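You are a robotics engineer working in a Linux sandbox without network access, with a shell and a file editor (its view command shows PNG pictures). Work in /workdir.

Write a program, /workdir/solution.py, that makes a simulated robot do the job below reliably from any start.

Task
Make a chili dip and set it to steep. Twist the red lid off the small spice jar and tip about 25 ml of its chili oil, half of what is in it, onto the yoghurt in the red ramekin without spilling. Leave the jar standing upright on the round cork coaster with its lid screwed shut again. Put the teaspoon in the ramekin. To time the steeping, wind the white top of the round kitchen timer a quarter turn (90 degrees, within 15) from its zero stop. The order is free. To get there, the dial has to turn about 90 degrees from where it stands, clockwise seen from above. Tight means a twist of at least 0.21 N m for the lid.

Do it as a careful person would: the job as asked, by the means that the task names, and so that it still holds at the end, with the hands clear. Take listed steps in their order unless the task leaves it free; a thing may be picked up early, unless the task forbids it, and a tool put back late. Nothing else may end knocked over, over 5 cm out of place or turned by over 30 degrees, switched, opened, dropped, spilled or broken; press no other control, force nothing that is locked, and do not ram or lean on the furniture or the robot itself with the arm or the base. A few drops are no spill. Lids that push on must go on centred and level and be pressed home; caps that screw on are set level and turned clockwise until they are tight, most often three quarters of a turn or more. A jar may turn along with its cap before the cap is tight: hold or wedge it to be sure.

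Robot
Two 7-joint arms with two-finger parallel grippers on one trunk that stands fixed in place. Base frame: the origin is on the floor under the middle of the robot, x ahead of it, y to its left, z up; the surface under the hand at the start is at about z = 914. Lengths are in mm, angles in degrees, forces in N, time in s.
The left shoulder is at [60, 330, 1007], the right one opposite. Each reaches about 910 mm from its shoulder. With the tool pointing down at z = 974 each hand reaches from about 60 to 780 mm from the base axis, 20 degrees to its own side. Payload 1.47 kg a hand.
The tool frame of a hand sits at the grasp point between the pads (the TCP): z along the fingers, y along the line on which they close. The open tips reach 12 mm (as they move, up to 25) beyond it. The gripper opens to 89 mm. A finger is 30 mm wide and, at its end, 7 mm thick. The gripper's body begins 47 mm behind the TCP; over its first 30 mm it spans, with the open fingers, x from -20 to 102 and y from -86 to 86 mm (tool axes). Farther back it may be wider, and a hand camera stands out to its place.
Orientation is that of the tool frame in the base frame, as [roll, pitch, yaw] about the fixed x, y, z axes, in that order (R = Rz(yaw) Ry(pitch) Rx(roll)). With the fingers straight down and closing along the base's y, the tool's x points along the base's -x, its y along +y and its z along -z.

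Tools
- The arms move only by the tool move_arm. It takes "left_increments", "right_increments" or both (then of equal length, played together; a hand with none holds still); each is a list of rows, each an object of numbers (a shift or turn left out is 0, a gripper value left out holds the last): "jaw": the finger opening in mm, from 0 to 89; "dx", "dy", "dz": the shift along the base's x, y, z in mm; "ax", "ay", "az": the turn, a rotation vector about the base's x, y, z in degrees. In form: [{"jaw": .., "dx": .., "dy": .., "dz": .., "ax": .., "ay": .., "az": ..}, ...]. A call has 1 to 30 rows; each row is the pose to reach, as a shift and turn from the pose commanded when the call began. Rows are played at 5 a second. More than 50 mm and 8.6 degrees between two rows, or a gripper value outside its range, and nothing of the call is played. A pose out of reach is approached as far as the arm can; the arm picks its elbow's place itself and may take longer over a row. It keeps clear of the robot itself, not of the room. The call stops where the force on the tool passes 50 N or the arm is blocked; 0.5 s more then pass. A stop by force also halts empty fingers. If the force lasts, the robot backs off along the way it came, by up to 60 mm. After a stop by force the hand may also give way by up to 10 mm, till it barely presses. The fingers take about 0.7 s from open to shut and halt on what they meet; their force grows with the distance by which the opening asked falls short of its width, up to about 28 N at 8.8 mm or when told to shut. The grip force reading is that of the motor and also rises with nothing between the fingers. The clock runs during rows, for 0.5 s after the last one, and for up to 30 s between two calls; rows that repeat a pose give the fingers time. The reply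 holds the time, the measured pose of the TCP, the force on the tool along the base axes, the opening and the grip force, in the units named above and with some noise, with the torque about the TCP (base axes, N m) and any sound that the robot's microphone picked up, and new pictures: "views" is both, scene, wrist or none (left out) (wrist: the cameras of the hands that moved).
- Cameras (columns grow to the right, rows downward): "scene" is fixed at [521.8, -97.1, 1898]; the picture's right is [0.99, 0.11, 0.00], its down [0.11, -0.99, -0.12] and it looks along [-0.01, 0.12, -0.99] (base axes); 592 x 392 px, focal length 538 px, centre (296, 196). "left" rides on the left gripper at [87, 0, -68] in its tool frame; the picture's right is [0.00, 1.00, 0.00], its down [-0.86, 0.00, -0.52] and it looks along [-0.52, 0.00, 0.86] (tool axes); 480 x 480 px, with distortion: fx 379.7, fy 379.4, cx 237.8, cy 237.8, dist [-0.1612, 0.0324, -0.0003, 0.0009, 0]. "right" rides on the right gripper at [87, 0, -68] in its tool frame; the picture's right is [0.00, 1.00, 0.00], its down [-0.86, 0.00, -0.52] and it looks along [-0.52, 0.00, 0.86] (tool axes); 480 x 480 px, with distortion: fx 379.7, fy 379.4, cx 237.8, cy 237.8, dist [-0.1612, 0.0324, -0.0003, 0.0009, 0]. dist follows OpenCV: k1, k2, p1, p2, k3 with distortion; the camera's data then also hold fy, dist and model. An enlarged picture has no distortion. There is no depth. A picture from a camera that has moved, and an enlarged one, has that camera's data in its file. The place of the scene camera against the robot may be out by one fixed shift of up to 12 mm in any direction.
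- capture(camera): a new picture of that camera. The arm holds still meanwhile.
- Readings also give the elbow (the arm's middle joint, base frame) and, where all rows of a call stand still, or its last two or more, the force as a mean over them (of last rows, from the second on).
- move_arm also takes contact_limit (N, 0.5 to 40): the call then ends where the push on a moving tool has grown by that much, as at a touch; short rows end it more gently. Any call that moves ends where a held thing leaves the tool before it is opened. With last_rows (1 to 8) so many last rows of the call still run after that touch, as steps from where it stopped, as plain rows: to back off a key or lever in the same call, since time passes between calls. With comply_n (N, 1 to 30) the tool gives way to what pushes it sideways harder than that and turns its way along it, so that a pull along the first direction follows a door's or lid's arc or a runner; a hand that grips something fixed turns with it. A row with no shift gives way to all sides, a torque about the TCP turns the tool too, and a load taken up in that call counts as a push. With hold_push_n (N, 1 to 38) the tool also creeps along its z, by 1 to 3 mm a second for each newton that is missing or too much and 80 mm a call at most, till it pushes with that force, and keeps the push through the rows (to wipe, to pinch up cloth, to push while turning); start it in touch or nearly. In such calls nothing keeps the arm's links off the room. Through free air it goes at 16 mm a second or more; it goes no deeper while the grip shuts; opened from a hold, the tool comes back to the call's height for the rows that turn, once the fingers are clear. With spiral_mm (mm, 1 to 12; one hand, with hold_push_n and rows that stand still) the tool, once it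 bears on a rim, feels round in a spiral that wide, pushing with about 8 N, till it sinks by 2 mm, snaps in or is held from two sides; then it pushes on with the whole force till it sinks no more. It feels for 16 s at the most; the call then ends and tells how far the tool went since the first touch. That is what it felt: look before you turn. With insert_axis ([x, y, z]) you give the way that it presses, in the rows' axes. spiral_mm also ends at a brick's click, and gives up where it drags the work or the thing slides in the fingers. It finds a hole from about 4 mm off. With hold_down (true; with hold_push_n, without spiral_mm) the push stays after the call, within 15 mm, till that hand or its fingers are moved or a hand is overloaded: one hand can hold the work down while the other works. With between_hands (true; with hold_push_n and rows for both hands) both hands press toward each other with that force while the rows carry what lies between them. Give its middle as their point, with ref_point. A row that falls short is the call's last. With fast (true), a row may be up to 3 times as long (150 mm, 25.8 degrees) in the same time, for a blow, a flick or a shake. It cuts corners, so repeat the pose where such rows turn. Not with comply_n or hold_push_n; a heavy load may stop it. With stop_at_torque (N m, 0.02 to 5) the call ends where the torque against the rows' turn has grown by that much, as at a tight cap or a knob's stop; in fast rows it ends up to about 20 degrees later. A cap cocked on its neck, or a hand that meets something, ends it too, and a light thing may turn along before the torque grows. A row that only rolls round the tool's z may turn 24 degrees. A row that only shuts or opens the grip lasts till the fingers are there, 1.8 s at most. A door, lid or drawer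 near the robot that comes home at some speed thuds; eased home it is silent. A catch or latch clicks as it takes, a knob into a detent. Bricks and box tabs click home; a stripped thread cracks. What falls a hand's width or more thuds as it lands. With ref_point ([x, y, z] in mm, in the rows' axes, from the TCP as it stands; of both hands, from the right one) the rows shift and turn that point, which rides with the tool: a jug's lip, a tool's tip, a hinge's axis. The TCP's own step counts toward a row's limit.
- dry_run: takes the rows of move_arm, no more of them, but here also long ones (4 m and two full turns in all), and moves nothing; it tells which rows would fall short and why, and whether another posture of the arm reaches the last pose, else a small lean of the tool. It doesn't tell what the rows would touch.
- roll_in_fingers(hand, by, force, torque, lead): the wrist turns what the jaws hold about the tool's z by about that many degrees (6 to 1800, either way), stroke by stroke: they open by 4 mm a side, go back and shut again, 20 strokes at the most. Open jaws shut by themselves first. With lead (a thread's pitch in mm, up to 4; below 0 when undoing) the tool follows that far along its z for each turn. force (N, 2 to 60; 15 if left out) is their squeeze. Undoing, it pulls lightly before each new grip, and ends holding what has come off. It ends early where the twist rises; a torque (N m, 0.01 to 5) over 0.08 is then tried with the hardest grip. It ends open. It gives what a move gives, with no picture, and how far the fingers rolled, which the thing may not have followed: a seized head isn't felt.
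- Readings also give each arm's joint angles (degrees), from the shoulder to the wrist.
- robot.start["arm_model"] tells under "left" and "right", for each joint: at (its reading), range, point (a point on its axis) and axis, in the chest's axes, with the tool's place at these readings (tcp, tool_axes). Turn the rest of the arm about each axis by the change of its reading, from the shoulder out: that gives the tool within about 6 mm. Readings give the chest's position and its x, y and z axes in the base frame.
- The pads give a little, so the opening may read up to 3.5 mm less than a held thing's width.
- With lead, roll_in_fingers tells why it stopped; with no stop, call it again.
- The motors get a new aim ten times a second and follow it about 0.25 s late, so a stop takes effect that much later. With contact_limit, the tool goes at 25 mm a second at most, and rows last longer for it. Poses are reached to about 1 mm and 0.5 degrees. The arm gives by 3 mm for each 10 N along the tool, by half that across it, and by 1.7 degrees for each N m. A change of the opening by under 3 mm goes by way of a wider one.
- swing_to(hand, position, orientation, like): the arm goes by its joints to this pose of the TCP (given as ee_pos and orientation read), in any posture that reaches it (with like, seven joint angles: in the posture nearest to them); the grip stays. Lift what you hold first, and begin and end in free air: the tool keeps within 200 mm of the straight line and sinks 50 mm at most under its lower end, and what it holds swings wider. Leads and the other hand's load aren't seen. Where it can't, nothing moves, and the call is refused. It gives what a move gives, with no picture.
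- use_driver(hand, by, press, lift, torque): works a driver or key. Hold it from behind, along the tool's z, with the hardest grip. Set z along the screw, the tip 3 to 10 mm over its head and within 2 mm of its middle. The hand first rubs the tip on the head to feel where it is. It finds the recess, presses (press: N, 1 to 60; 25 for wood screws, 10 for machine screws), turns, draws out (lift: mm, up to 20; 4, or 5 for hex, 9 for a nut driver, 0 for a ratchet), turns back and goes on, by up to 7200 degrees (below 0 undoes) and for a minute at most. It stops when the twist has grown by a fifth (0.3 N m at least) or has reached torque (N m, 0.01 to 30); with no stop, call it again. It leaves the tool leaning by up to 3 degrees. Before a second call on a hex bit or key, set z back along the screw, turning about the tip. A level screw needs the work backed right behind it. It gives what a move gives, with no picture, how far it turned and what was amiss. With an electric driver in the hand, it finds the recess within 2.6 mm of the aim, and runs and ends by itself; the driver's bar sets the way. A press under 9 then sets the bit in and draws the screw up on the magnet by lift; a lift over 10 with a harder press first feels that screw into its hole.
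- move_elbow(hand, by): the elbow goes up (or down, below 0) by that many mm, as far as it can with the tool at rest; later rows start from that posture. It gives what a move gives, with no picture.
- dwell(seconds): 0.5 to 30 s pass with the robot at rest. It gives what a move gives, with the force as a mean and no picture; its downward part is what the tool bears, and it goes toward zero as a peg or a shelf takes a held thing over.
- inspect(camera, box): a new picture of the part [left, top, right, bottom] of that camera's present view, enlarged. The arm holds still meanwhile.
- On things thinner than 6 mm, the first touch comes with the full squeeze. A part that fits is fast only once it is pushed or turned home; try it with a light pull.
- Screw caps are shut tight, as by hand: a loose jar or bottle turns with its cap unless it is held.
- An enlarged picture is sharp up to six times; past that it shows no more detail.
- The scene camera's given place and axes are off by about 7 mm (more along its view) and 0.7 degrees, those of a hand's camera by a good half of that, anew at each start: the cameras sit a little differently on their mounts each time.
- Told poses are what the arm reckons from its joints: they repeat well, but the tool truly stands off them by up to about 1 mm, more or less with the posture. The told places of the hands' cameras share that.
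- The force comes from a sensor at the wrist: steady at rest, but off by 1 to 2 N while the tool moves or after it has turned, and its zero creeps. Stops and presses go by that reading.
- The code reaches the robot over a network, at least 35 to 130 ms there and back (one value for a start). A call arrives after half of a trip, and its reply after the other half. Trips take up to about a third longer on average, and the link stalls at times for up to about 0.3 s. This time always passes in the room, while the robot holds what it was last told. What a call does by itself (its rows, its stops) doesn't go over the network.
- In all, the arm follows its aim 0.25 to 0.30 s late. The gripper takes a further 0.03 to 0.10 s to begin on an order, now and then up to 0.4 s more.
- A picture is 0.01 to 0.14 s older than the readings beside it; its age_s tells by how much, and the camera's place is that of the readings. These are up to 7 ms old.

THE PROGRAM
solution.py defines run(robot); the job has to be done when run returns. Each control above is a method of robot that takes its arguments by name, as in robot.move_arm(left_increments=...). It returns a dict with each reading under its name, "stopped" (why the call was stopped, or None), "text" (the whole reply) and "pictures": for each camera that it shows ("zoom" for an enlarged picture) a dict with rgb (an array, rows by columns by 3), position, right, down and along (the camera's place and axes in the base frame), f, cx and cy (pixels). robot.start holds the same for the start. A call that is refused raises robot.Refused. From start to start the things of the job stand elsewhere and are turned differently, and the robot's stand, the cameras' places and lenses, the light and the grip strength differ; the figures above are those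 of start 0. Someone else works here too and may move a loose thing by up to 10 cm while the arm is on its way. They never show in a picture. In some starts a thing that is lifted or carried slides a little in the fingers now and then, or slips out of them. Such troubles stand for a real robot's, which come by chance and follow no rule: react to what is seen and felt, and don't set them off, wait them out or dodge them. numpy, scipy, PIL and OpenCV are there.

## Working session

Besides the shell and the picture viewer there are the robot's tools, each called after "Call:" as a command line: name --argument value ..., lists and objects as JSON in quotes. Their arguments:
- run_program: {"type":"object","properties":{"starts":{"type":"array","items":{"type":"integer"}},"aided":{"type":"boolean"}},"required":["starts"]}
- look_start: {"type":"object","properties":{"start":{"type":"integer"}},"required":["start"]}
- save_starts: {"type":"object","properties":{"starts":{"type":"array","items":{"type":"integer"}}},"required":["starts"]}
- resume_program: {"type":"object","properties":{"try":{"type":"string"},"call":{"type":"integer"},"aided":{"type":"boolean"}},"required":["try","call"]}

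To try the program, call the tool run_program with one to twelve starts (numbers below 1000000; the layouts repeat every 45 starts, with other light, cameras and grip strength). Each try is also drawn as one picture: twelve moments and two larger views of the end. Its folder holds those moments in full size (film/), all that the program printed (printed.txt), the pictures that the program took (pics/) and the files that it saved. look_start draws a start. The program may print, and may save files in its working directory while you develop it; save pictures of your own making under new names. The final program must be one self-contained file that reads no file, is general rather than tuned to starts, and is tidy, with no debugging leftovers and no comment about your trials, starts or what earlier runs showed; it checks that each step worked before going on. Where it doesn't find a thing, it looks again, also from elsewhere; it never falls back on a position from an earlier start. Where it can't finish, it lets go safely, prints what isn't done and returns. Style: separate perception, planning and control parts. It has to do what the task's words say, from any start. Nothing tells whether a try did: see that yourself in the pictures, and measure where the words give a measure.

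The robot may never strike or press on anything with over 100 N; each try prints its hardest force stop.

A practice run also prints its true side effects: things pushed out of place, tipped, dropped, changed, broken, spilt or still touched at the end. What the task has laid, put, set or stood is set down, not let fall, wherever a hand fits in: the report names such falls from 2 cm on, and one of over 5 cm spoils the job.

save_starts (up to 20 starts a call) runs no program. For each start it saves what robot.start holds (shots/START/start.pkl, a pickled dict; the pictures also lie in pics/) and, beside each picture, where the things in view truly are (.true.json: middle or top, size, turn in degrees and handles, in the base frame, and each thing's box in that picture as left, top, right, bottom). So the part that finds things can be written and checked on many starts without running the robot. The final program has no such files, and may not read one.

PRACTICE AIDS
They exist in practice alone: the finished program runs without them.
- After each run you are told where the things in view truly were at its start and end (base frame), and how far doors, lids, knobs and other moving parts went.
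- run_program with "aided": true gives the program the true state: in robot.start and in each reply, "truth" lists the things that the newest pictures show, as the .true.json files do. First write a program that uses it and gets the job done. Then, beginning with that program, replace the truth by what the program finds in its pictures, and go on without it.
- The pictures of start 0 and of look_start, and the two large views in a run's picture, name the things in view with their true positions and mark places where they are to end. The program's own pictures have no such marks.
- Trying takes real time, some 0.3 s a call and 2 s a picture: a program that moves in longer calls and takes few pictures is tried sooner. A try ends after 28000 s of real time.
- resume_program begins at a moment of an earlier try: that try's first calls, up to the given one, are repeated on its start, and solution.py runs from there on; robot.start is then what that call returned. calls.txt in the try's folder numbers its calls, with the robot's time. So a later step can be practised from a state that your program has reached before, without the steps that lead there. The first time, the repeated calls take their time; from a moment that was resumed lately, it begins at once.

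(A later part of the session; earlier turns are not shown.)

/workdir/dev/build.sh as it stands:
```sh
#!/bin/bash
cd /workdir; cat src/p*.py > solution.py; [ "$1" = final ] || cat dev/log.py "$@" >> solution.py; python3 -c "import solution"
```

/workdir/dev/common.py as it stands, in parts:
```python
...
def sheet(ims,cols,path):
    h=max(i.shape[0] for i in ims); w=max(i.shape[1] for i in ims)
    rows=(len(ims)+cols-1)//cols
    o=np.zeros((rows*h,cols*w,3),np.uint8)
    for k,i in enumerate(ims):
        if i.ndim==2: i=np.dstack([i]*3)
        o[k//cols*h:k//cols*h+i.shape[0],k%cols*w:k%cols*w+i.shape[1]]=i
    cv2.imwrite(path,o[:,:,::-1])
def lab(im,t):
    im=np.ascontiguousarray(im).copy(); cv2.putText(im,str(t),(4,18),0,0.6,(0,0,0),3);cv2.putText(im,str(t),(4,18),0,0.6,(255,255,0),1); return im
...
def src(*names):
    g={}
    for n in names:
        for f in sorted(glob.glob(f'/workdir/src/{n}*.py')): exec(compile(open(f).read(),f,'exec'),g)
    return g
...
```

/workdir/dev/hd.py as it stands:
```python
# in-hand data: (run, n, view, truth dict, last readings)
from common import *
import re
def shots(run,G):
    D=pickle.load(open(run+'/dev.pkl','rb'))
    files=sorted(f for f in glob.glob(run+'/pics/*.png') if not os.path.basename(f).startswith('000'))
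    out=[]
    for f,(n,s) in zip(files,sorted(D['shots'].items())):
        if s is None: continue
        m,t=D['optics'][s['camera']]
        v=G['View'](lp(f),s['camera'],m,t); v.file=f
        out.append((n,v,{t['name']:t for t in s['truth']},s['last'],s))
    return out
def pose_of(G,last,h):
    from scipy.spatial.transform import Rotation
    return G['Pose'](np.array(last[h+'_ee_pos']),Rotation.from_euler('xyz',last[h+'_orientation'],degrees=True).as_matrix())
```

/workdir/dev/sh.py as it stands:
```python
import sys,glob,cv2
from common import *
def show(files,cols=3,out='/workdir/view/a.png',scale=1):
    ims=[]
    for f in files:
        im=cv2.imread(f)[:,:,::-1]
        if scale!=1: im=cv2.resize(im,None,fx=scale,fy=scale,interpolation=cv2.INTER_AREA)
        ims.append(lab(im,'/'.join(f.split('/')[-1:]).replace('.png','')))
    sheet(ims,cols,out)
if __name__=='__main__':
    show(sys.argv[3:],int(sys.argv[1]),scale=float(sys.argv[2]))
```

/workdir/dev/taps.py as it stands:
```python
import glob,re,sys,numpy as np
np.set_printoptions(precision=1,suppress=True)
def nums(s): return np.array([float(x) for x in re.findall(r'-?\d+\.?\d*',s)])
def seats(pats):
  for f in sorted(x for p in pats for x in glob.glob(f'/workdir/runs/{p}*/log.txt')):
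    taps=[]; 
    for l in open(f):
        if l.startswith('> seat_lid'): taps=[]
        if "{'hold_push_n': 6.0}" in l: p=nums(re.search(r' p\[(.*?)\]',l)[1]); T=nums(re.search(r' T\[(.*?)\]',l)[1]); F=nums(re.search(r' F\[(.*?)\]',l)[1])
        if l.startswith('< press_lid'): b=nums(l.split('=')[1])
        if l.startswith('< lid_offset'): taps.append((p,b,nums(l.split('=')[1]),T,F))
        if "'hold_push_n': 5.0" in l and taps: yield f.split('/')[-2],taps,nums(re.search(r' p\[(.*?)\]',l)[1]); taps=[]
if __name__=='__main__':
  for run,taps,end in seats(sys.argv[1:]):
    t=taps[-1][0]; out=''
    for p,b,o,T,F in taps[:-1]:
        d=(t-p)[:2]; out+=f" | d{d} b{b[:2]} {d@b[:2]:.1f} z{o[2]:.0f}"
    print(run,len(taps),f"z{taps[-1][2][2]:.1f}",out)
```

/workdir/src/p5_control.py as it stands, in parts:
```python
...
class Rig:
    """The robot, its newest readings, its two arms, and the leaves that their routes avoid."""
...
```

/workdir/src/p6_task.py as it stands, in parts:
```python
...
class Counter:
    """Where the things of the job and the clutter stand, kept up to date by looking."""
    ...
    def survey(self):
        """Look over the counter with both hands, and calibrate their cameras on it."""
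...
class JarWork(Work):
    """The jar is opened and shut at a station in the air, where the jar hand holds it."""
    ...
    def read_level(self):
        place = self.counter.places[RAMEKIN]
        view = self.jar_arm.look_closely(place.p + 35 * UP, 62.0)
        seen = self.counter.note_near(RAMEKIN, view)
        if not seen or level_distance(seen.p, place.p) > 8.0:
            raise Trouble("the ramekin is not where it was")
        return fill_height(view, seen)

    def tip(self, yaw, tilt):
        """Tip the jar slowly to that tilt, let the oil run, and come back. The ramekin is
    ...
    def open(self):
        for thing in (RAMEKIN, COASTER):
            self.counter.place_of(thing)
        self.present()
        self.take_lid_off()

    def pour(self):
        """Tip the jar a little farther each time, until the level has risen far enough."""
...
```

```bash
cd /workdir && cat dev/sm.py && python3 dev/sm.py 031 | cut -c1-260; python3 dev/taps.py 031 | cut -c1-200
```

```text
import sys,glob,re
for d in sorted(glob.glob(f'/workdir/runs/{sys.argv[1]}*'),key=lambda d:int(d.split('start')[1])):
    L=open(d+'/log.txt').read().split('\n'); print('==',d.split('/')[-1]); last=None; lv=[]; step=''; tw=None
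    for l in L:
        if l.startswith('> ') and not l.startswith(('> shut_on','> grasp','> grip_lid','> approach','> reach_for')): step=l[2:].split('(')[0]
        if 'read_level =' in l or l.startswith('> tip('): lv.append(l.split()[-1].rstrip(')'))
        if 'twist =' in l: tw=l.split()[-1]
        if l.startswith('< tighten_lid'): print('   levels',*lv,'twist',tw,'turned',l.split()[-1])
        if 'SLID' in l:
            v=[float(x) for x in re.findall(r'-?\d+\.?\d*',l)]; key=l.split('off')[0]
            if max(abs(a) for a in v[:3])<4 and abs(v[3]-v[4])<6: continue
            if last and last[0]==key and max(abs(a-b) for a,b in zip(v[:3],last[1][:3]))<2 and abs(v[3]-v[4]-last[1][3]+last[1][4])<3: continue
            last=(key,v)
        elif 'MOVED' in l:
            if 'lid' in l.split('[')[0] or step in ('stand_on_coaster','set_down','is_in_ramekin') and re.search(r'(spice jar|teaspoon) \[.* (99\d|1\d\d\d)\.\] ->',l): continue
        elif l.startswith('!'):
            if last==l.split(' ',2)[2]: continue
            last=l.split(' ',2)[2]
        elif 'in leaves' in l: continue
        elif 'spiral_mm' in l: l=l[:12]+l[l.index('j7')+9:]
        elif ' dry ' in l or '  leaves' in l or 'VASE' in l or 'timer yaw' in l and abs(float(l.split()[-1]))>8: pass
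        elif 'lid_offset =' in l: pass
        elif 'dial_reading' in l: l='dial read '+l.split()[-1]
        elif 'stopped in' in l and 'force on the tool changed' not in l and 'torque grew' not in l: l=l[:22]+l[l.index('stopped in'):]
        else: continue
        print('  ',step[:12],l.strip()[:150])
== 031_start5
   press_lid < lid_offset = [ 0.  -0.5 -0.5]
   levels 17.80 81.00 21.70 84.53 23.60 twist 0.33 turned 72.92
   pick_up MOVED teaspoon [ 406. -160.  921.] -> [378. -79. 921.] tilt 13
   lower_into_r SLID teaspoon in left off [ 0.2 -0.4 -1.2] tilt 31 expected 21
   read_dial dial read 93.47
== 031_start9
   present SLID spice jar in right off [7.9 0.8 2.9] tilt 3 expected 0
   press_lid < lid_offset = [-0.8 -0.9  9.9]
   press_lid < lid_offset = [0.1 0.5 7.8]
   press_lid < lid_offset = [ 1.5 -0.2  8.4]
   press_lid < lid_offset = [1.2 0.3 8.7]
   press_lid < lid_offset = [ 1.6 -0.2 -2.5]
   levels 17.40 81.00 21.20 84.73 22.90 twist 0.33 turned 72.93
   slide_to leaves 9.4
   slide_to leaves 18.0
   slide_to VASE tilt 1
   slide_to leaves 9.3
   slide_to leaves 18.0
   slide_to VASE tilt 1
   slide_to leaves 22.3
   slide_to leaves 32.1
   slide_to MOVED round vase [769. 458. 990.] -> [775. 456. 992.] tilt 5
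   slide_to VASE tilt 5
   carry leaves 21.4
   carry leaves 28.9
   carry VASE tilt 4
   carry leaves 20.1
   carry leaves 27.6
   carry VASE tilt 4
   carry leaves 14.3
   carry leaves 22.3
   carry MOVED round vase [773. 456. 991.] -> [768. 455. 989.] tilt 0
   carry leaves 14.9
   carry leaves 23.1
   carry leaves 16.3
   carry leaves 22.8
   carry leaves 14.8
   carry leaves 23.0
   carry leaves 13.6
   carry leaves 21.7
   carry leaves 8.8
   carry leaves 1.9
   carry leaves 9.6
   carry leaves 1.9
   carry leaves 9.5
   carry leaves 1.9
   carry leaves 9.3
   carry leaves 1.9
   carry leaves 8.1
   carry leaves 1.9
   carry leaves 5.5
   carry leaves 6.4
   carry leaves 1.9
   carry leaves 6.4
   carry leaves 1.9
   carry leaves 6.2
   carry leaves 1.9
   carry MOVED kitchen timer [511. 380. 937.] -> [360. 259. 931.] tilt 0
   read_dial dial read 94.06
== 031_start10
   pour SLID spice jar in right off [4.2 0.2 1.8] tilt 52 expected 55
   present SLID spice jar in right off [ 5.9 -0.5  4.4] tilt 4 expected 0
   press_lid < lid_offset = [0.2 0.1 9.4]
   press_lid < lid_offset = [ 0.9 -1.   9.5]
   press_lid < lid_offset = [0.7 0.2 8.8]
   press_lid < lid_offset = [ 1.5  0.4 -0.3]
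   levels 17.40 81.00 20.10 86.00 23.10 twist 0.32 turned 119.47
   present leaves 7.3
   present leaves 0.1
   present leaves 7.3
   present leaves 0.1
   set_down leaves 7.3
   set_down leaves 0.1
   set_down leaves 10.7
   set_down leaves 0.1
   set_down leaves 10.7
   set_down leaves 0.1
   set_down leaves 10.7
   set_down leaves 0.1
   set_down leaves 10.7
   set_down leaves 0.1
   set_down leaves 10.7
   set_down leaves 0.1
   pick_up leaves 10.7
   pick_up leaves 0.1
   pick_up leaves 10.7
   pick_up leaves 0.1
   lower_into_r leaves 10.7
   lower_into_r leaves 0.1
   lower_into_r leaves 10.7
   lower_into_r leaves 0.1
   lower_into_r leaves 10.7
   lower_into_r leaves 0.1
   lower_into_r leaves 10.7
   lower_into_r leaves 0.1
   is_in_rameki leaves 10.7
   is_in_rameki leaves 0.1
   turn_dial leaves 10.7
   turn_dial leaves 0.1
   turn_dial leaves 10.7
   read_dial leaves 0.1
   read_dial leaves 10.7
   read_dial leaves 0.1
   read_dial leaves 10.7
   read_dial leaves 0.1
   read_dial leaves 10.7
   read_dial leaves 0.1
   read_dial dial read 92.82
== 031_start12
   press_lid < lid_offset = [-0.3 -0.3  0. ]
   levels 17.35 81.00 21.20 84.63 23.05 twist 0.33 turned 73.51
   read_dial dial read 92.56
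== 031_start13
   press_lid < lid_offset = [ 0.4  0.9 -0.2]
   levels 17.30 81.00 21.30 84.33 22.70 twist 0.30 turned 72.70
   read_dial dial read 94.10
== 031_start14
   press_lid < lid_offset = [ 0.4 -0.4 -3.8]
   levels 16.90 81.00 20.70 84.73 22.75 twist 0.34 turned 73.13
   lower_into_r SLID teaspoon in right off [4.2 0.4 3.9] tilt 48 expected 42
   lower_into_r SLID teaspoon in right off [ 6.8 -0.1  5.6] tilt 8 expected 0
   carry MOVED kitchen timer [435. 168. 931.] -> [380.  40. 931.] tilt 0
   read_dial dial read 92.13
   carry MOVED kitchen timer [381.  39. 931.] -> [412. 153. 931.] tilt 0
== 031_start15
   tip SLID spice jar in right off [ 5.6 -0.5  6.7] tilt 51 expected 55
   present SLID spice jar in right off [ 5.7 -0.5  7.1] tilt 4 expected 0
   press_lid < lid_offset = [-0.2 -0.  11.2]
   press_lid < lid_offset = [-0.2 -0.7 10.8]
   press_lid < lid_offset = [0.2 0.6 3.2]
   levels 17.85 81.00 21.80 84.43 23.10 twist 0.32 turned 101.10
   tour MOVED teaspoon [ 654. -128.  921.] -> [545. -69. 921.] tilt 0
   read_dial dial read 90.37
== 031_start17
   press_lid < lid_offset = [-0.1 -0.6 -2.2]
   levels 17.10 81.00 21.40 83.73 22.80 twist 0.33 turned 73.00
   lower_into_r 174 t333 r n23  p[4stopped in row 18 (right hand): the held thing left the tool; the commanded pose is now the measured one
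   lower_into_r ! approach Trouble('the teaspoon slipped out of the right hand')
   tour MOVED teaspoon [ 566. -185.  921.] -> [ 496. -181.  921.] tilt 18
   lower_into_r SLID teaspoon in right off [-0.7  0.5 -0.5] tilt 18 expected 1
   lower_into_r SLID teaspoon in right off [-0.3  0.2 -0.9] tilt 21 expected 0
   read_dial dial read 92.39
== 031_start27
   pour SLID lid in left off [ 0.3  0.  -4.4] tilt 1 expected 0
   press_lid < lid_offset = [-0.3 -0.8 -4.7]
   levels 17.00 81.00 21.80 82.72 22.20 twist 0.35 turned 72.61
   lower_into_r 176 t328 r n27  p[6stopped in row 7 (right hand): the held thing left the tool; the commanded pose is now the measured one
   lower_into_r ! approach Trouble('the teaspoon slipped out of the right hand')
   tour MOVED teaspoon [ 627. -162.  921.] -> [ 627. -165.  921.] tilt 0
   carry MOVED kitchen timer [556. 200. 936.] -> [499.  40. 931.] tilt 0
   read_dial dial read 92.51
   carry MOVED kitchen timer [500.  39. 931.] -> [544. 176. 931.] tilt 0
== 031_start35
   press_lid < lid_offset = [-0.8 -0.4 -0.6]
   levels 17.90 81.00 21.80 84.53 23.50 twist 0.31 turned 74.64
   slide_to leaves 7.7
   slide_to leaves 0.1
   slide_to leaves 7.6
   slide_to leaves 0.1
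   slide_to leaves 12.5
   slide_to leaves 0.3
   carry leaves 11.7
   carry leaves 0.4
   carry leaves 11.5
   carry leaves 0.4
   carry leaves 6.2
   carry MOVED round vase [718. 358. 989.] -> [715. 358. 990.] tilt 2
   carry VASE tilt 2
   carry leaves 0.4
   carry leaves 7.0
   carry VASE tilt 3
   carry leaves 0.4
   carry leaves 9.7
   carry MOVED round vase [713. 358. 991.] -> [717. 359. 989.] tilt 0
   carry leaves 0.2
   carry leaves 8.0
   carry leaves 0.4
   carry leaves 6.8
   carry leaves 0.5
   carry leaves 5.1
   carry leaves 0.6
   carry leaves 5.7
   carry leaves 0.6
   carry leaves 4.8
   carry leaves 0.6
   carry MOVED kitchen timer [482. 252. 937.] -> [362.  81. 931.] tilt 0
   read_dial dial read 94.73
   carry leaves 6.9
   carry leaves 1.8
   carry leaves 7.9
   carry leaves 1.8
   carry leaves 6.5
   carry leaves 1.8
== 031_start41
   press_lid < lid_offset = [ 0.4 -0.3  0.2]
   levels 17.30 81.00 21.20 84.53 23.00 twist 0.33 turned 75.55
   read_dial dial read 91.17
== 031_start43
   press_lid < lid_offset = [0.5 0.9 0. ]
   levels 17.70 81.00 21.90 83.93 23.00 twist 0.30 turned 71.94
   read_dial dial read 93.85
031_start10 4 z-0.3  | d[-4.4  0. ] b[-0.3  0.9] 1.3 z9 | d[-3.9 -1.6] b[-0.2 -1. ] 2.4 z10 | d[-1.4 -0.7] b[-1.  -0.1] 1.5 z9
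031_start12 1 z0.0 
031_start13 1 z-0.2 
031_start14 1 z-3.8 
031_start15 3 z3.2  | d[-2.9  0.1] b[-0.6  0.8] 1.8 z11 | d[-1.4 -1.3] b[-0.8 -0.6] 1.9 z11
031_start17 1 z-2.2 
031_start27 1 z-4.7 
031_start35 1 z-0.6 
031_start41 1 z0.2 
031_start43 1 z0.0 
031_start5 1 z-0.5 
031_start9 5 z-2.5  | d[-2.2  1. ] b[-1.  0.] 2.2 z10 | d[0.2 0.1] b[-0.8  0.7] -0.1 z8 | d[ 2.  -1.6] b[ 0.4 -0.9] 2.2 z8 | d[2.2 0.7] b[0.4 0.9] 1.5 z9
```

View /workdir/runs/031_start17/film.png

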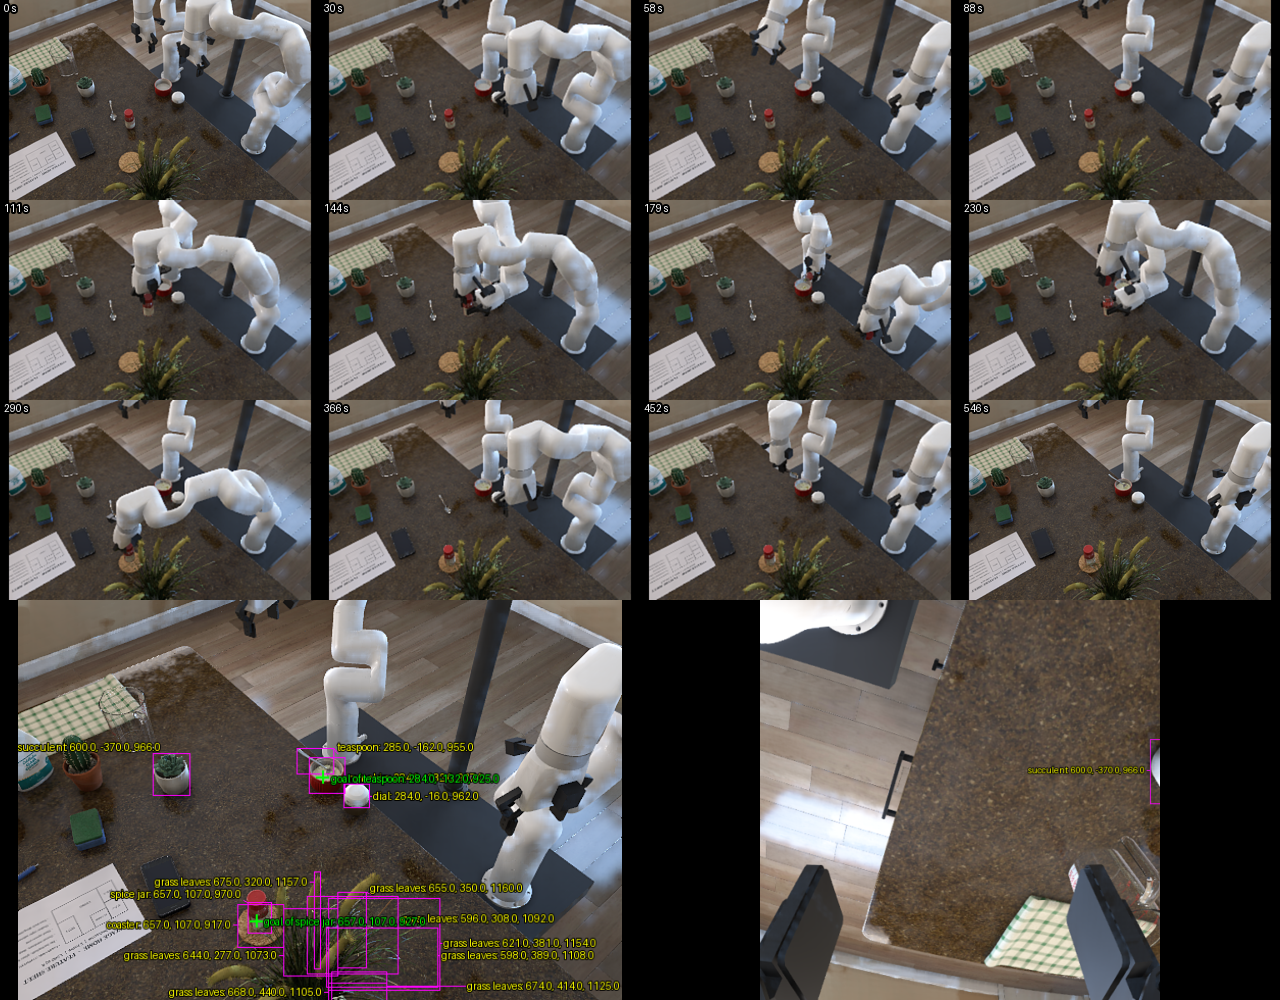

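```bash
cd /workdir && cat dev/lg.sh dev/pk.py; grep -n "tour\|put_in_ramekin\|pick_up\|teaspoon" runs/031_start15/log.txt | cut -c1-170 | sed -n 1,40p; grep -n "capture\|inspect\|^> [a-z_]*(" runs/031_start12/log.txt | grep -v "grip_lid\|reach_for" | cut -c1-60 | tr '\n' ';' | cut -c1-2500
```

```text
#!/bin/bash
# lg.sh run from to [width]
awk -v a="$2" -v b="$3" 'index($0,a){f=1} f&&b!=""&&index($0,b){exit} f' /workdir/runs/$1/log.txt | sed 's/stopped in row \([0-9]*\) ([a-z ]*): \(.\{0,30\}\).*/STOP\1 \2/; s/ j7 [-0-9.]*//; s/ e\[[^]]*\]//; s/ T\[[^]]*\]//; s/y0z\[ 0.   0.  57.3\]//; s/z\[ 0.   0.  57.3\]//; s/  */ /g' | cut -c1-${4:-170}
# show pictures by my call number: pk.py run:n run:n ...
import sys
from hd import *
from sh import show
def fileof(run,n):
    run='/workdir/runs/'+run; D=pickle.load(open(run+'/dev.pkl','rb'))
    files=sorted(f for f in glob.glob(run+'/pics/*.png') if not os.path.basename(f).startswith('000'))
    return files[sorted(D['shots']).index(n)]
if __name__=='__main__':
    a=sys.argv[1:]; cols=int(a[0]); sc=float(a[1])
    show([fileof(x.split(':')[0],int(n)) for x in a[2:] for n in x.split(':')[1].split(',')],cols,scale=sc)
1:> tour()
32:< tour = .
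37:< note(teaspoon) = P[ 656.8 -127.7  914. ]y11z[ 0.   0.  57.3]
265:> put_in_ramekin()
266:> pick_up()
267:> approach(teaspoon, (.,.))
271:< note(teaspoon) = P[ 654.6 -128.7  914. ]y11z[ 0.   0.  57.3]
272:< note_near(teaspoon) = P[ 654.6 -128.7  914. ]y11z[ 0.   0.  57.3]
276:< note(teaspoon) = P[ 653.8 -128.8  914. ]y12z[ 0.   0.  57.3]
277:< note_near(teaspoon) = P[ 653.8 -128.8  914. ]y12z[ 0.   0.  57.3]
283:< pick_up = left
296:> pick_up()
297:> approach(teaspoon, (.,.))
298:> tour()
303:      MOVED teaspoon [ 654. -128.  921.] -> [545. -69. 921.] tilt 0
330:< tour = .
331:< note(teaspoon) = P[546.6 -66.2 914. ]y-107z[ 0.   0.  57.3]
343:< note(teaspoon) = P[545.1 -66.3 914. ]y-107z[ 0.   0.  57.3]
344:< note_near(teaspoon) = P[545.1 -66.3 914. ]y-107z[ 0.   0.  57.3]
350:< note(teaspoon) = P[544.1 -68.  914. ]y-107z[ 0.   0.  57.3]
351:< note_near(teaspoon) = P[544.1 -68.  914. ]y-107z[ 0.   0.  57.3]
357:< pick_up = left
364:      held teaspoon in left off [ 0.7  0.9 -0.4] tilt 0 expected 0
375:      held teaspoon in left off [ 0.9  0.3 -0.6] tilt 42 expected 42
391:      MOVED teaspoon [ 582.  115. 1015.] -> [584. 122. 956.] tilt 30
394:< note(teaspoon) = None
1:> tour();5:   5 capture left t11;7:   8 capture left t17;9:   11 capture left t22;11:   14 capture left t25;13:   17 capture left t30;16:   21 capture left t41;19:   25 capture right t48;21:   28 capture right t54;23:   31 capture right t58;25:   34 capture right t62;27:   37 capture right t67;30:   41 capture right t78;39:> open();40:> present();41:> fetch_standing();42:> approach(jar, (.,.));45:   46 capture left t91;54:   50 capture left t96;62:> grasp(left, P[ 288.1   64.9 1023. ]y45s[0. 0.], jar's l;68:> grasp(right, P[ 500.   40. 1105.]y-8s[ -0. -90.], jar, ;72:   61 capture right t120;75:> take_lid_off();96:>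 pour();99:> approach(ramekin, (.));102:   85 capture right t165;108:   87 capture right t166;111:   88 inspect right t166;117:> tip(-36.19, 81.00);119:   91 capture right t170;129:   99 capture right t192;132:   100 inspect right t192;138:> tip(-36.19, 84.63);140:   103 capture right t196;150:   111 capture right t217;153:   112 inspect right t217;159:> shut();160:> present();163:   116 capture right t228;167:> seat_lid();169:   119 capture left t234;173:> press_lid(277.00);180:> tighten_lid();199:> stand_on_coaster();200:> hand_back();201:> present();202:   140 capture right t270;208:> grasp(left, P[ 502.1   39.  1168.8]y82s[0. 0.], jar, 3;215:> approach(coaster, (.,.));219:   152 capture left t290;228:   156 capture left t295;233:> set_down(left, P[ 620.1  189.6 1029.1]y97s[0. 0.]);246:   168 capture left t309;252:> free_hands();253:> put_in_ramekin();254:> pick_up();255:> approach(teaspoon, (.,.));258:   173 capture left t318;267:   177 capture left t326;280:> lower_into_ramekin(left);281:> approach(ramekin, (.,.));285:   185 capture left t341;290:   188 capture left t345;297:   192 capture left t350;302:   195 capture left t354;311:> is_in_ramekin(left);314:   202 capture left t372;322:> free_hands();323:> wind();324:> turn_dial(96.00);325:> approach(timer, (.,.));328:   207 capture left t381;333:   211 capture left t387;337:> grasp(left, P[346.  159.3 975. ]y94s[0. 0.], dial, 62.;346:> read_dial(left);349:   224 capture left t408;351:   225 inspect left t408;356:   229 capture left t413;358:   230 inspect left t413;363:   234 capture left t419;365:   235 inspect left t419;370:   239 capture left t424;372:   240 inspect left t424;380:> put_back();
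```

```bash
cd /workdir && sed -n 266,300p runs/031_start15/log.txt | sed 's/ j7.*e\[[^]]*\]//' | cut -c1-230; cd dev && python3 pk.py 3 1 031_start12:61,116,140,152,88,112
```

```text
> pick_up()
> approach(teaspoon, (.,.))
< choose = (left,opt(32 P[ 615.3 -136.   943. ]y-169s[-0. 30.] w231 m41))
   180 t342 l n26  p[614.9, -136.4, 1072.9] o[178.0, -31.0, 12.4] F[-0.1, 0.0, 0.3] T[0.0, 0.02, 0.0] w88.8
   182 capture left t343
< note(teaspoon) = P[ 654.6 -128.7  914. ]y11z[ 0.   0.  57.3]
< note_near(teaspoon) = P[ 654.6 -128.7  914. ]y11z[ 0.   0.  57.3]
   183 t344 l n2  p[615.0, -136.3, 1073.1] o[178.0, -31.1, 12.4] F[-0.2, -0.1, 0.3] T[0.01, 0.0, 0.0] w24.8
   184 t349 l n19 {'contact_limit': 6.0} p[613.0, -137.4, 982.5] o[-180.0, -30.0, 11.4] F[0.1, -0.2, 0.2] T[0.02, 0.02, 0.02] w24.8
   186 capture left t350
< note(teaspoon) = P[ 653.8 -128.8  914. ]y12z[ 0.   0.  57.3]
< note_near(teaspoon) = P[ 653.8 -128.8  914. ]y12z[ 0.   0.  57.3]
< approach = (left,P[ 612.3 -137.4  943. ]y-168s[-0. 30.])
   187 t352 l n6 {'contact_limit': 4.0} p[612.0, -137.3, 954.3] o[-180.0, -30.0, 11.4] F[-0.2, 0.1, 0.1] T[-0.01, -0.04, -0.01] w24.8
   188 t355 l n17 {'contact_limit': 3.0} p[612.0, -137.9, 943.6] o[-180.0, -30.0, 11.4] F[0.0, 0.1, 0.8] T[0.01, 0.0, 0.02] w24.8 stopped in row 15 (left hand): the force on the tool changed by as much as was asked; the commanded 
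   189 t356 l n1  p[612.0, -137.9, 943.6] o[-180.0, -30.0, 11.4] F[0.1, 0.1, 0.4] T[0.0, 0.01, 0.01] w24.8
   190 t358 l n3  p[611.9, -137.9, 943.7] o[-180.0, -30.0, 11.4] F[0.0, -0.2, 0.3] T[0.0, 0.03, 0.0] w8.9
< pick_up = left
> put_aside(left)
< choose = (left,opt(2 P[556.7 -30.3 942.1]y71s[-0. 30.] w107 m105))
> set_down(left, P[556.7 -30.3 942.1]y71s[-0. 30.])
   192 t365 l n30  p[556.3, -30.2, 1059.8] o[179.8, -30.0, -108.3] F[-0.3, 0.3, -0.6] T[-0.04, -0.03, 0.03] w8.5
   193 t367 l n7  p[556.9, -29.7, 966.6] o[179.8, -30.0, -108.2] F[0.0, 0.3, -0.4] T[-0.04, 0.0, 0.01] w8.5
   194 t371 l n25 {'contact_limit': 3.0} p[557.1, -29.7, 944.2] o[179.8, -30.1, -108.3] F[0.2, 0.0, 1.0] T[-0.03, 0.02, 0.0] w8.5 stopped in row 18 (left hand): the force on the tool changed by as much as was asked; the commanded 
   195 t372 l n2  p[557.1, -29.7, 944.1] o[179.8, -30.1, -108.3] F[-0.1, 0.0, 0.1] T[0.01, -0.01, 0.0] w16.3
   196 t374 l n4  p[556.8, -29.9, 969.2] o[179.8, -30.1, -108.3] F[0.1, 0.0, 0.0] T[0.0, 0.01, -0.01] w16.3
   197 t375 l n4  p[556.2, -30.5, 1019.5] o[179.8, -30.1, -108.3] F[0.0, 0.1, 0.0] T[-0.01, 0.01, 0.0] w16.3
   198 t379 l n19  p[269.4, 399.6, 1249.6] o[179.8, 0.3, -110.1] F[0.2, 0.0, 0.0] T[0.01, 0.02, 0.0] w16.3
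   199 t384 SWING_TO left p[269.2, 399.6, 1249.5] j[24.6, -39.9, -17.7, 98.8, -13.3, 119.2, -105.9]
< put_aside = P[540. -80. 914.]y0z[ 0.   0.  57.3]
> pick_up()
> approach(teaspoon, (.,.))
> tour()
   200 t384 r n1  p[270.2, -400.5, 1249.9] o[-179.7, -0.1, 110.4] F[1.4, 0.1, 1.0] T[-0.07, 0.23, 0.01] w88.8
   201 t385 l n1  p[270.2, 399.7, 1250.1] o[-180.0, -0.1, -110.1] F[0.2, -0.2, 0.2] T[0.03, 0.03, -0.01] w16.3
```

View /workdir/view/a.png

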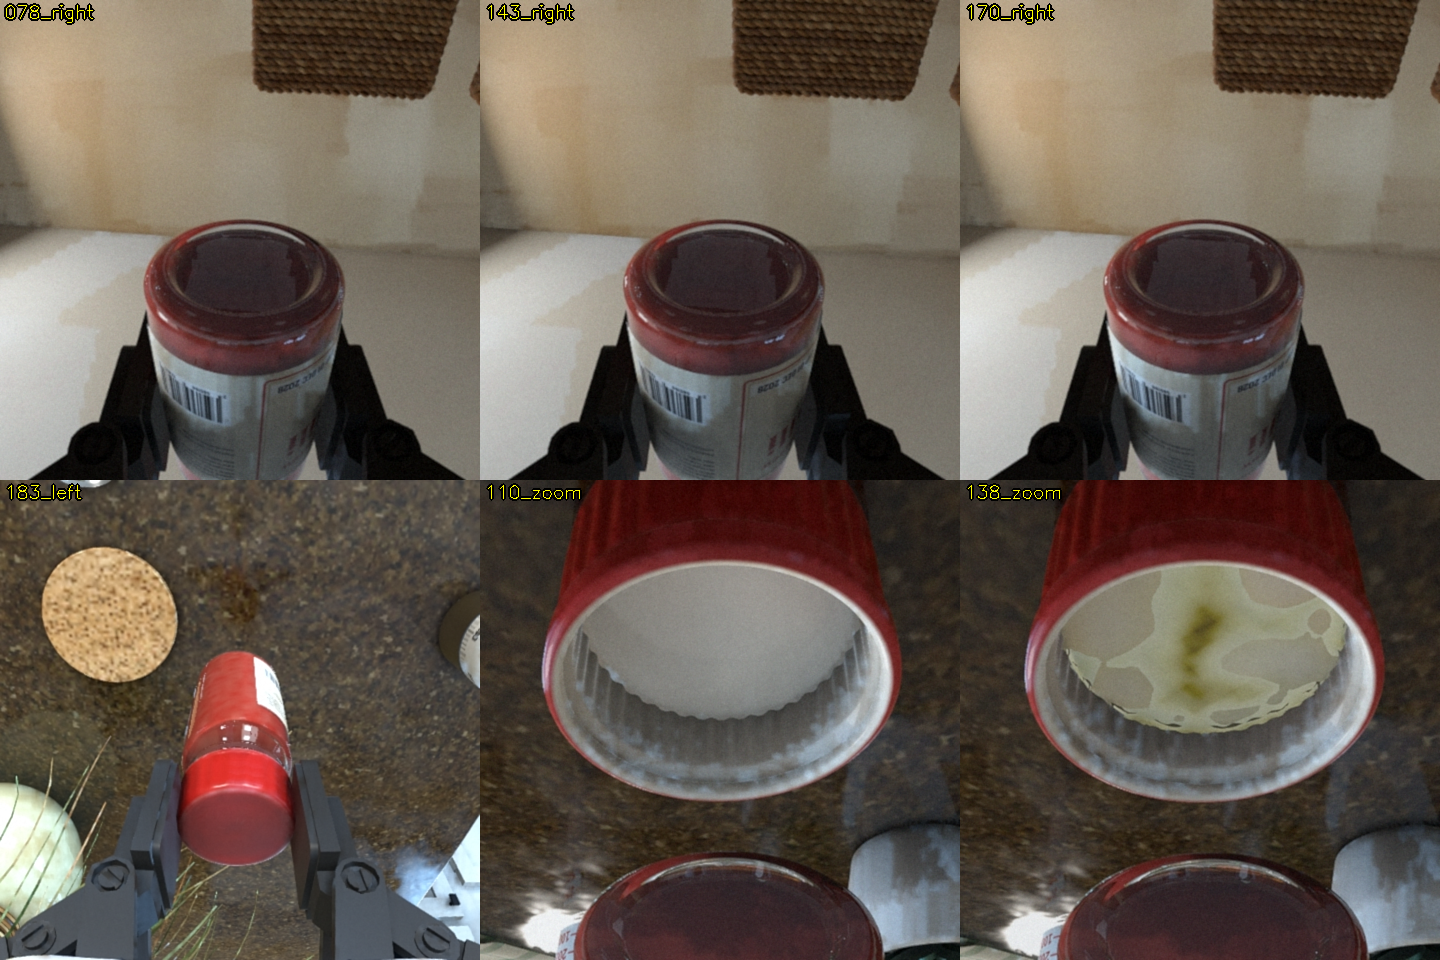

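```bash
cd /workdir && cat dev/drop_lid.py | head -30; cat > dev/pour_all.py <<'EOF'


def _run(robot):
    rig = Rig(robot); counter = Counter(rig); jar = JarWork(rig, counter)
    counter.survey(); jar.open(); jar.pour()
    yaw = jar.jar_arm.aim.yaw
    print('rise', round(jar.read_level() - jar.yoghurt_level, 2), 'tilt', round(jar.tilt, 1))
    for tilt in (88, 92, 97, 104, 112, 112):
        jar.tip(yaw, tilt)
        print('tilt', tilt, 'rise', round(jar.read_level() - jar.yoghurt_level, 2))
EOF
dev/build.sh dev/pour_all.py; rm -f log.txt
```

```text
def _drop(arm):
    load, arm.load = arm.load, None
    arm.follow([arm.aim] * 3, 70.0); arm.follow([arm.aim] * 3, 0.0); arm.rig.wait(2.0)
def _run(robot):
    rig = Rig(robot); counter = Counter(rig); jar = JarWork(rig, counter); arm = jar.lid_arm
    attempt(jar, counter.survey); attempt(jar, jar.open)
    arm.travel(LID_REST); park(jar.jar_arm)
    def flip():
        counter.places[LID] = jar.put_aside(arm); jar.turn_lid_over(); park(arm); del counter.places[LID]
    print('flip', attempt(jar, flip, 1))
    print('fetch', attempt(jar, jar.fetch_lid))
    if arm.load:
        arm.travel(Pose(np.array([480.0, 100.0, 1150.0]), arm.aim.R)); _drop(arm); jar.withdraw()
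    print('shut', attempt(jar, jar.shut))
    print('stand', attempt(jar, jar.stand_on_coaster))
```

Call:
run_program --starts '[12,13]' --aided true

```text
start 12: the program ran to its end; ended at 371 s after 185 calls; force stops 0; side effects: spice jar tipped; spice jar is still touched; spice jar/cap is still touched; picture: runs/032_start12/film.png
truly, at the start (base frame, mm): spice jar middle [288.0, 64.0, 964.0], turned 165.0 degrees; ramekin middle [396.0, -308.0, 937.0], turned 175.0 degrees; coaster middle [621.0, 190.0, 917.0], turned 7.0 degrees; teaspoon middle [586.0, 76.0, 921.0], turned 15.0 degrees; dial middle [347.0, 159.0, 962.0], turned to 0.0 degrees (shut 0.0, open 355.0); lid middle [288.0, 64.0, 1008.0], turned 165.0 degrees; kitchen timer middle [347.0, 159.0, 931.0], turned -162.0 degrees; grass leaves middle [596.0, 358.0, 1092.0], turned to 1.4 degrees (shut -85.0, open 70.0); grass leaves middle [644.0, 327.0, 1073.0], turned to 0.3 degrees (shut -85.0, open 70.0); grass leaves middle [675.0, 370.0, 1157.0], turned to 0.0 degrees (shut -85.0, open 70.0); grass leaves middle [621.0, 431.0, 1154.0], turned to 0.8 degrees (shut -85.0, open 70.0); grass leaves middle [655.0, 400.0, 1160.0], turned to 0.0 degrees (shut -85.0, open 70.0); grass leaves middle [598.0, 439.0, 1108.0], turned to 0.8 degrees (shut -85.0, open 70.0); grass leaves middle [717.0, 327.0, 1084.0], turned to 0.1 degrees (shut -85.0, open 70.0)
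truly, at the end (base frame, mm): spice jar middle [395.0, -307.0, 1061.0], turned -172.0 degrees; ramekin middle [396.0, -308.0, 937.0], turned 175.0 degrees; coaster middle [621.0, 190.0, 917.0], turned 7.0 degrees; teaspoon middle [586.0, 76.0, 921.0], turned 15.0 degrees; dial middle [347.0, 159.0, 962.0], turned to 0.0 degrees (shut 0.0, open 355.0); lid middle [340.0, 330.0, 1085.0], turned 99.0 degrees; succulent middle [600.0, -320.0, 966.0], turned 20.0 degrees; kitchen timer middle [347.0, 159.0, 931.0], turned -162.0 degrees; grass leaves middle [596.0, 358.0, 1092.0], turned to 1.4 degrees (shut -85.0, open 70.0); grass leaves middle [598.0, 439.0, 1108.0], turned to 0.8 degrees (shut -85.0, open 70.0); grass leaves middle [621.0, 431.0, 1154.0], turned to 0.8 degrees (shut -85.0, open 70.0); grass leaves middle [644.0, 327.0, 1073.0], turned to 0.3 degrees (shut -85.0, open 70.0); measuring jug middle [600.0, -530.0, 986.0], turned 100.0 degrees; grass leaves middle [655.0, 400.0, 1160.0], turned to 0.0 degrees (shut -85.0, open 70.0); grass leaves middle [675.0, 370.0, 1157.0], turned to 0.0 degrees (shut -85.0, open 70.0); artificial grass bunch middle [724.0, 406.0, 1141.0], turned 0.0 degrees
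truly, parts that move: dial turns from 0 (shut) to 355 (open) degrees: 0 at the start, 0 to 0 on the way, 0 at the end; grass leaves turns from -85 (shut) to 70 (open) degrees: 1.4 at the start, 0 to 1.4 on the way, 0 at the end; grass leaves turns from -85 (shut) to 70 (open) degrees: 0.3 at the start, 0 to 0.3 on the way, 0 at the end; grass leaves turns from -85 (shut) to 70 (open) degrees: 0.8 at the start, 0.8 to 0.8 on the way, 0.8 at the end; grass leaves turns from -85 (shut) to 70 (open) degrees: 0.1 at the start, 0.1 to 0.2 on the way, 0.1 at the end; grass leaves turns from -85 (shut) to 70 (open) degrees: 0.1 at the start, 0.1 to 0.1 on the way, 0.1 at the end; grass leaves turns from -85 (shut) to 70 (open) degrees: 0 at the start, 0 to 0 on the way, 0 at the end; grass leaves turns from -85 (shut) to 70 (open) degrees: 0 at the start, 0 to 0 on the way, 0 at the end
rise 5.7 tilt 85.5
tilt 88 rise 6.8
tilt 92 rise 9.75
tilt 97 rise 11.3
tilt 104 rise 10.3
tilt 112 rise 8.85
tilt 112 rise 8.8
sim time 370.4 calls 185 cpu 8

start 13: the program ran to its end; ended at 363 s after 183 calls; force stops 0; side effects: spice jar tipped; spice jar is still touched; spice jar/cap is still touched; picture: runs/032_start13/film.png
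truly, at the start (base frame, mm): spice jar middle [307.0, -37.0, 964.0], turned -97.0 degrees; ramekin middle [431.0, 72.0, 937.0], turned -76.0 degrees; coaster middle [566.0, -4.0, 917.0], turned 24.0 degrees; teaspoon middle [716.0, -286.0, 921.0], turned 80.0 degrees; dial middle [304.0, 93.0, 962.0], turned to 0.0 degrees (shut 0.0, open 355.0); lid middle [307.0, -37.0, 1008.0], turned -97.0 degrees; kitchen timer middle [304.0, 93.0, 931.0], turned 30.0 degrees; succulent middle [600.0, -320.0, 966.0], turned 20.0 degrees; grass leaves middle [596.0, 358.0, 1092.0], turned to 1.4 degrees (shut -85.0, open 70.0); grass leaves middle [644.0, 327.0, 1073.0], turned to 0.3 degrees (shut -85.0, open 70.0)
truly, at the end (base frame, mm): spice jar middle [431.0, 76.0, 1061.0], turned -123.0 degrees; ramekin middle [431.0, 72.0, 937.0], turned -76.0 degrees; coaster middle [566.0, -4.0, 917.0], turned 24.0 degrees; dial middle [304.0, 93.0, 962.0], turned to 0.0 degrees (shut 0.0, open 355.0); lid middle [340.0, 330.0, 1085.0], turned -156.0 degrees; kitchen timer middle [304.0, 93.0, 931.0], turned 30.0 degrees; grass leaves middle [596.0, 358.0, 1092.0], turned to 1.4 degrees (shut -85.0, open 70.0); top peninsula stack drawer middle [440.0, -10.0, 771.0], slid to 0.0 (shut 0.0, open 380.0); grass leaves middle [644.0, 327.0, 1073.0], turned to 0.3 degrees (shut -85.0, open 70.0); grass leaves middle [717.0, 327.0, 1084.0], turned to 0.1 degrees (shut -85.0, open 70.0); mobile phone middle [770.0, -56.0, 920.0], turned -11.0 degrees
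truly, parts that move: dial turns from 0 (shut) to 355 (open) degrees: 0 at the start, 0 to 0 on the way, 0 at the end; grass leaves turns from -85 (shut) to 70 (open) degrees: 1.4 at the start, 0 to 1.4 on the way, 1.4 at the end; grass leaves turns from -85 (shut) to 70 (open) degrees: 0.3 at the start, 0 to 0.3 on the way, 0.3 at the end; grass leaves turns from -85 (shut) to 70 (open) degrees: 0.1 at the start, 0.1 to 0.2 on the way, 0.1 at the end; grass leaves turns from -85 (shut) to 70 (open) degrees: 0.1 at the start, 0 to 0.1 on the way, 0 at the end; grass leaves turns from -85 (shut) to 70 (open) degrees: 0.8 at the start, 0.8 to 0.8 on the way, 0.8 at the end; grass leaves turns from -85 (shut) to 70 (open) degrees: 0.1 at the start, 0.1 to 0.1 on the way, 0.1 at the end; grass leaves turns from -85 (shut) to 70 (open) degrees: 0 at the start, 0 to 0 on the way, 0 at the end
rise 6.0 tilt 84.7
tilt 88 rise 7.8
tilt 92 rise 9.8
tilt 97 rise 11.7
tilt 104 rise 11.8
tilt 112 rise 11.15
tilt 112 rise 10.8
sim time 362.9 calls 183 cpu 9
```

```bash
cd /workdir/dev && grep "inspect" ../runs/032_start12/log.txt | awk '{print $1}' | tr '\n' ','; grep "read_level =" ../runs/032_start12/log.txt | awk '{print $NF}' | tr '\n' ' '; N=$(grep "inspect" ../runs/032_start12/log.txt | awk '{print $1}' | sed -n '1p;2p;3p;5p;6p;7p;8p;9p' | paste -sd,); python3 pk.py 4 0.8 032_start12:$N
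```

```text
86,98,110,113,125,137,149,161,173,185,17.50 20.90 23.20 23.20 24.30 27.25 28.80 27.80 26.35 26.30 
```

View /workdir/view/a.png

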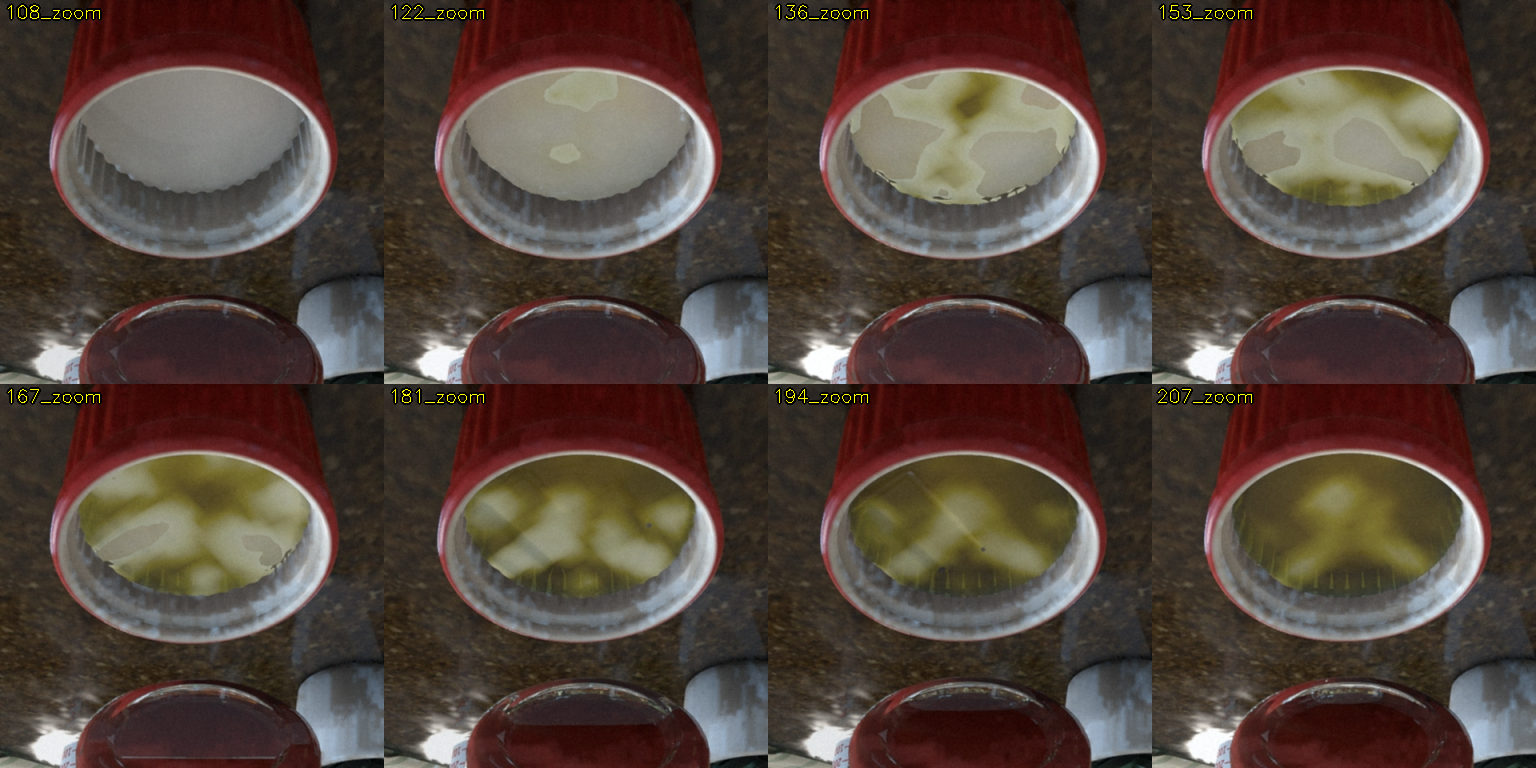

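```bash
cd /workdir/dev && cat hd.py common.py | head -70
```

```text
# in-hand data: (run, n, view, truth dict, last readings)
from common import *
import re
def shots(run,G):
    D=pickle.load(open(run+'/dev.pkl','rb'))
    files=sorted(f for f in glob.glob(run+'/pics/*.png') if not os.path.basename(f).startswith('000'))
    out=[]
    for f,(n,s) in zip(files,sorted(D['shots'].items())):
        if s is None: continue
        m,t=D['optics'][s['camera']]
        v=G['View'](lp(f),s['camera'],m,t); v.file=f
        out.append((n,v,{t['name']:t for t in s['truth']},s['last'],s))
    return out
def pose_of(G,last,h):
    from scipy.spatial.transform import Rotation
    return G['Pose'](np.array(last[h+'_ee_pos']),Rotation.from_euler('xyz',last[h+'_orientation'],degrees=True).as_matrix())
import pickle, json, glob, os, numpy as np, cv2
def starts(): return sorted(int(os.path.basename(p)) for p in glob.glob('/workdir/shots/*') if os.path.exists(p+'/start.pkl'))
def load(s): return pickle.load(open(f'/workdir/shots/{s}/start.pkl','rb'))
def truth(s):
    T={}
    for c in ['scene','left','right']:
        for t in json.load(open(f'/workdir/shots/{s}/pics/000_{c}.true.json'))['things']:
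            T.setdefault(t['name'],t)
    return T
def sheet(ims,cols,path):
    h=max(i.shape[0] for i in ims); w=max(i.shape[1] for i in ims)
    rows=(len(ims)+cols-1)//cols
    o=np.zeros((rows*h,cols*w,3),np.uint8)
    for k,i in enumerate(ims):
        if i.ndim==2: i=np.dstack([i]*3)
        o[k//cols*h:k//cols*h+i.shape[0],k%cols*w:k%cols*w+i.shape[1]]=i
    cv2.imwrite(path,o[:,:,::-1])
def lab(im,t):
    im=np.ascontiguousarray(im).copy(); cv2.putText(im,str(t),(4,18),0,0.6,(0,0,0),3);cv2.putText(im,str(t),(4,18),0,0.6,(255,255,0),1); return im
def lp(path):
    path=path.replace('.png','')
    p=json.load(open(path+'.json'))
    for k in ['position','right','down','along','dist']:
        if k in p: p[k]=np.array(p[k],float)
    p['rgb']=np.ascontiguousarray(cv2.imread(path+'.png')[:,:,::-1]); return p
def src(*names):
    g={}
    for n in names:
        for f in sorted(glob.glob(f'/workdir/src/{n}*.py')): exec(compile(open(f).read(),f,'exec'),g)
    return g
def runviews(run,G,mounts=None):
    V=[]
    for f in sorted(glob.glob(run+'/pics/*.png')):
        cam=f.split('_')[-1][:-4]
        v=G['View'](lp(f),cam,None if mounts is None else mounts.get(cam)); v.file=f; V.append(v)
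    return V
```

```bash
cd /workdir/dev && cat > t32.py <<'EOF'
from hd import *
G=src('p0','p1','p2','p3','p4')
ims=[]
for run in ('032_start12','032_start13'):
    base=None
    for n,v,T,last,s in shots('/workdir/runs/'+run,G):
        if s['name']!='inspect': continue
        c=np.array(T['ramekin']['centre'],float); pl,ag=G['refit'](G['RAMEKIN'],[v],G['Pose'](np.array([c[0],c[1],914.]),np.eye(3)))
        heights=np.arange(38,11,-.1); b=G['yaw_of'](pl.p-v.position)+np.arange(-50,50,.5)
        st=G['wall_strip'](v,pl.p,37.5,b,heights)
        yel=np.log(st[...,:2].mean(2)+8)-np.log(st[...,2]+8)
        from scipy import ndimage
        d=ndimage.gaussian_filter(yel,(3,2),order=(1,0)); first=np.argmax(d>0.6*d.max(0),axis=0); h=np.median(heights[first])
        print(run,n,'pale',round(G['fill_height'](v,pl),2),'yellow',round(h,2))
        im=st.clip(0,255).astype(np.uint8); ims.append(lab(im,n))
sheet(ims,10,'/workdir/view/a.png')
EOF
python3 t32.py
```

```text
032_start12 86 pale 17.5 yellow 36.4
032_start12 98 pale 20.9 yellow 35.9
032_start12 110 pale 23.15 yellow 23.7
032_start12 113 pale 23.2 yellow 23.75
032_start12 125 pale 24.3 yellow 24.6
032_start12 137 pale 27.3 yellow 27.1
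032_start12 149 pale 28.8 yellow 28.8
032_start12 161 pale 27.3 yellow 28.4
032_start12 173 pale 26.8 yellow 28.6
032_start12 185 pale 27.4 yellow 29.0
032_start13 84 pale 17.2 yellow 36.1
032_start13 96 pale 21.0 yellow 34.2
032_start13 108 pale 23.2 yellow 23.9
032_start13 111 pale 23.15 yellow 23.8
032_start13 123 pale 25.2 yellow 25.8
032_start13 135 pale 27.2 yellow 27.8
032_start13 147 pale 29.0 yellow 29.3
032_start13 159 pale 28.6 yellow 29.1
032_start13 171 pale 28.4 yellow 29.0
032_start13 183 pale 27.9 yellow 28.95
```

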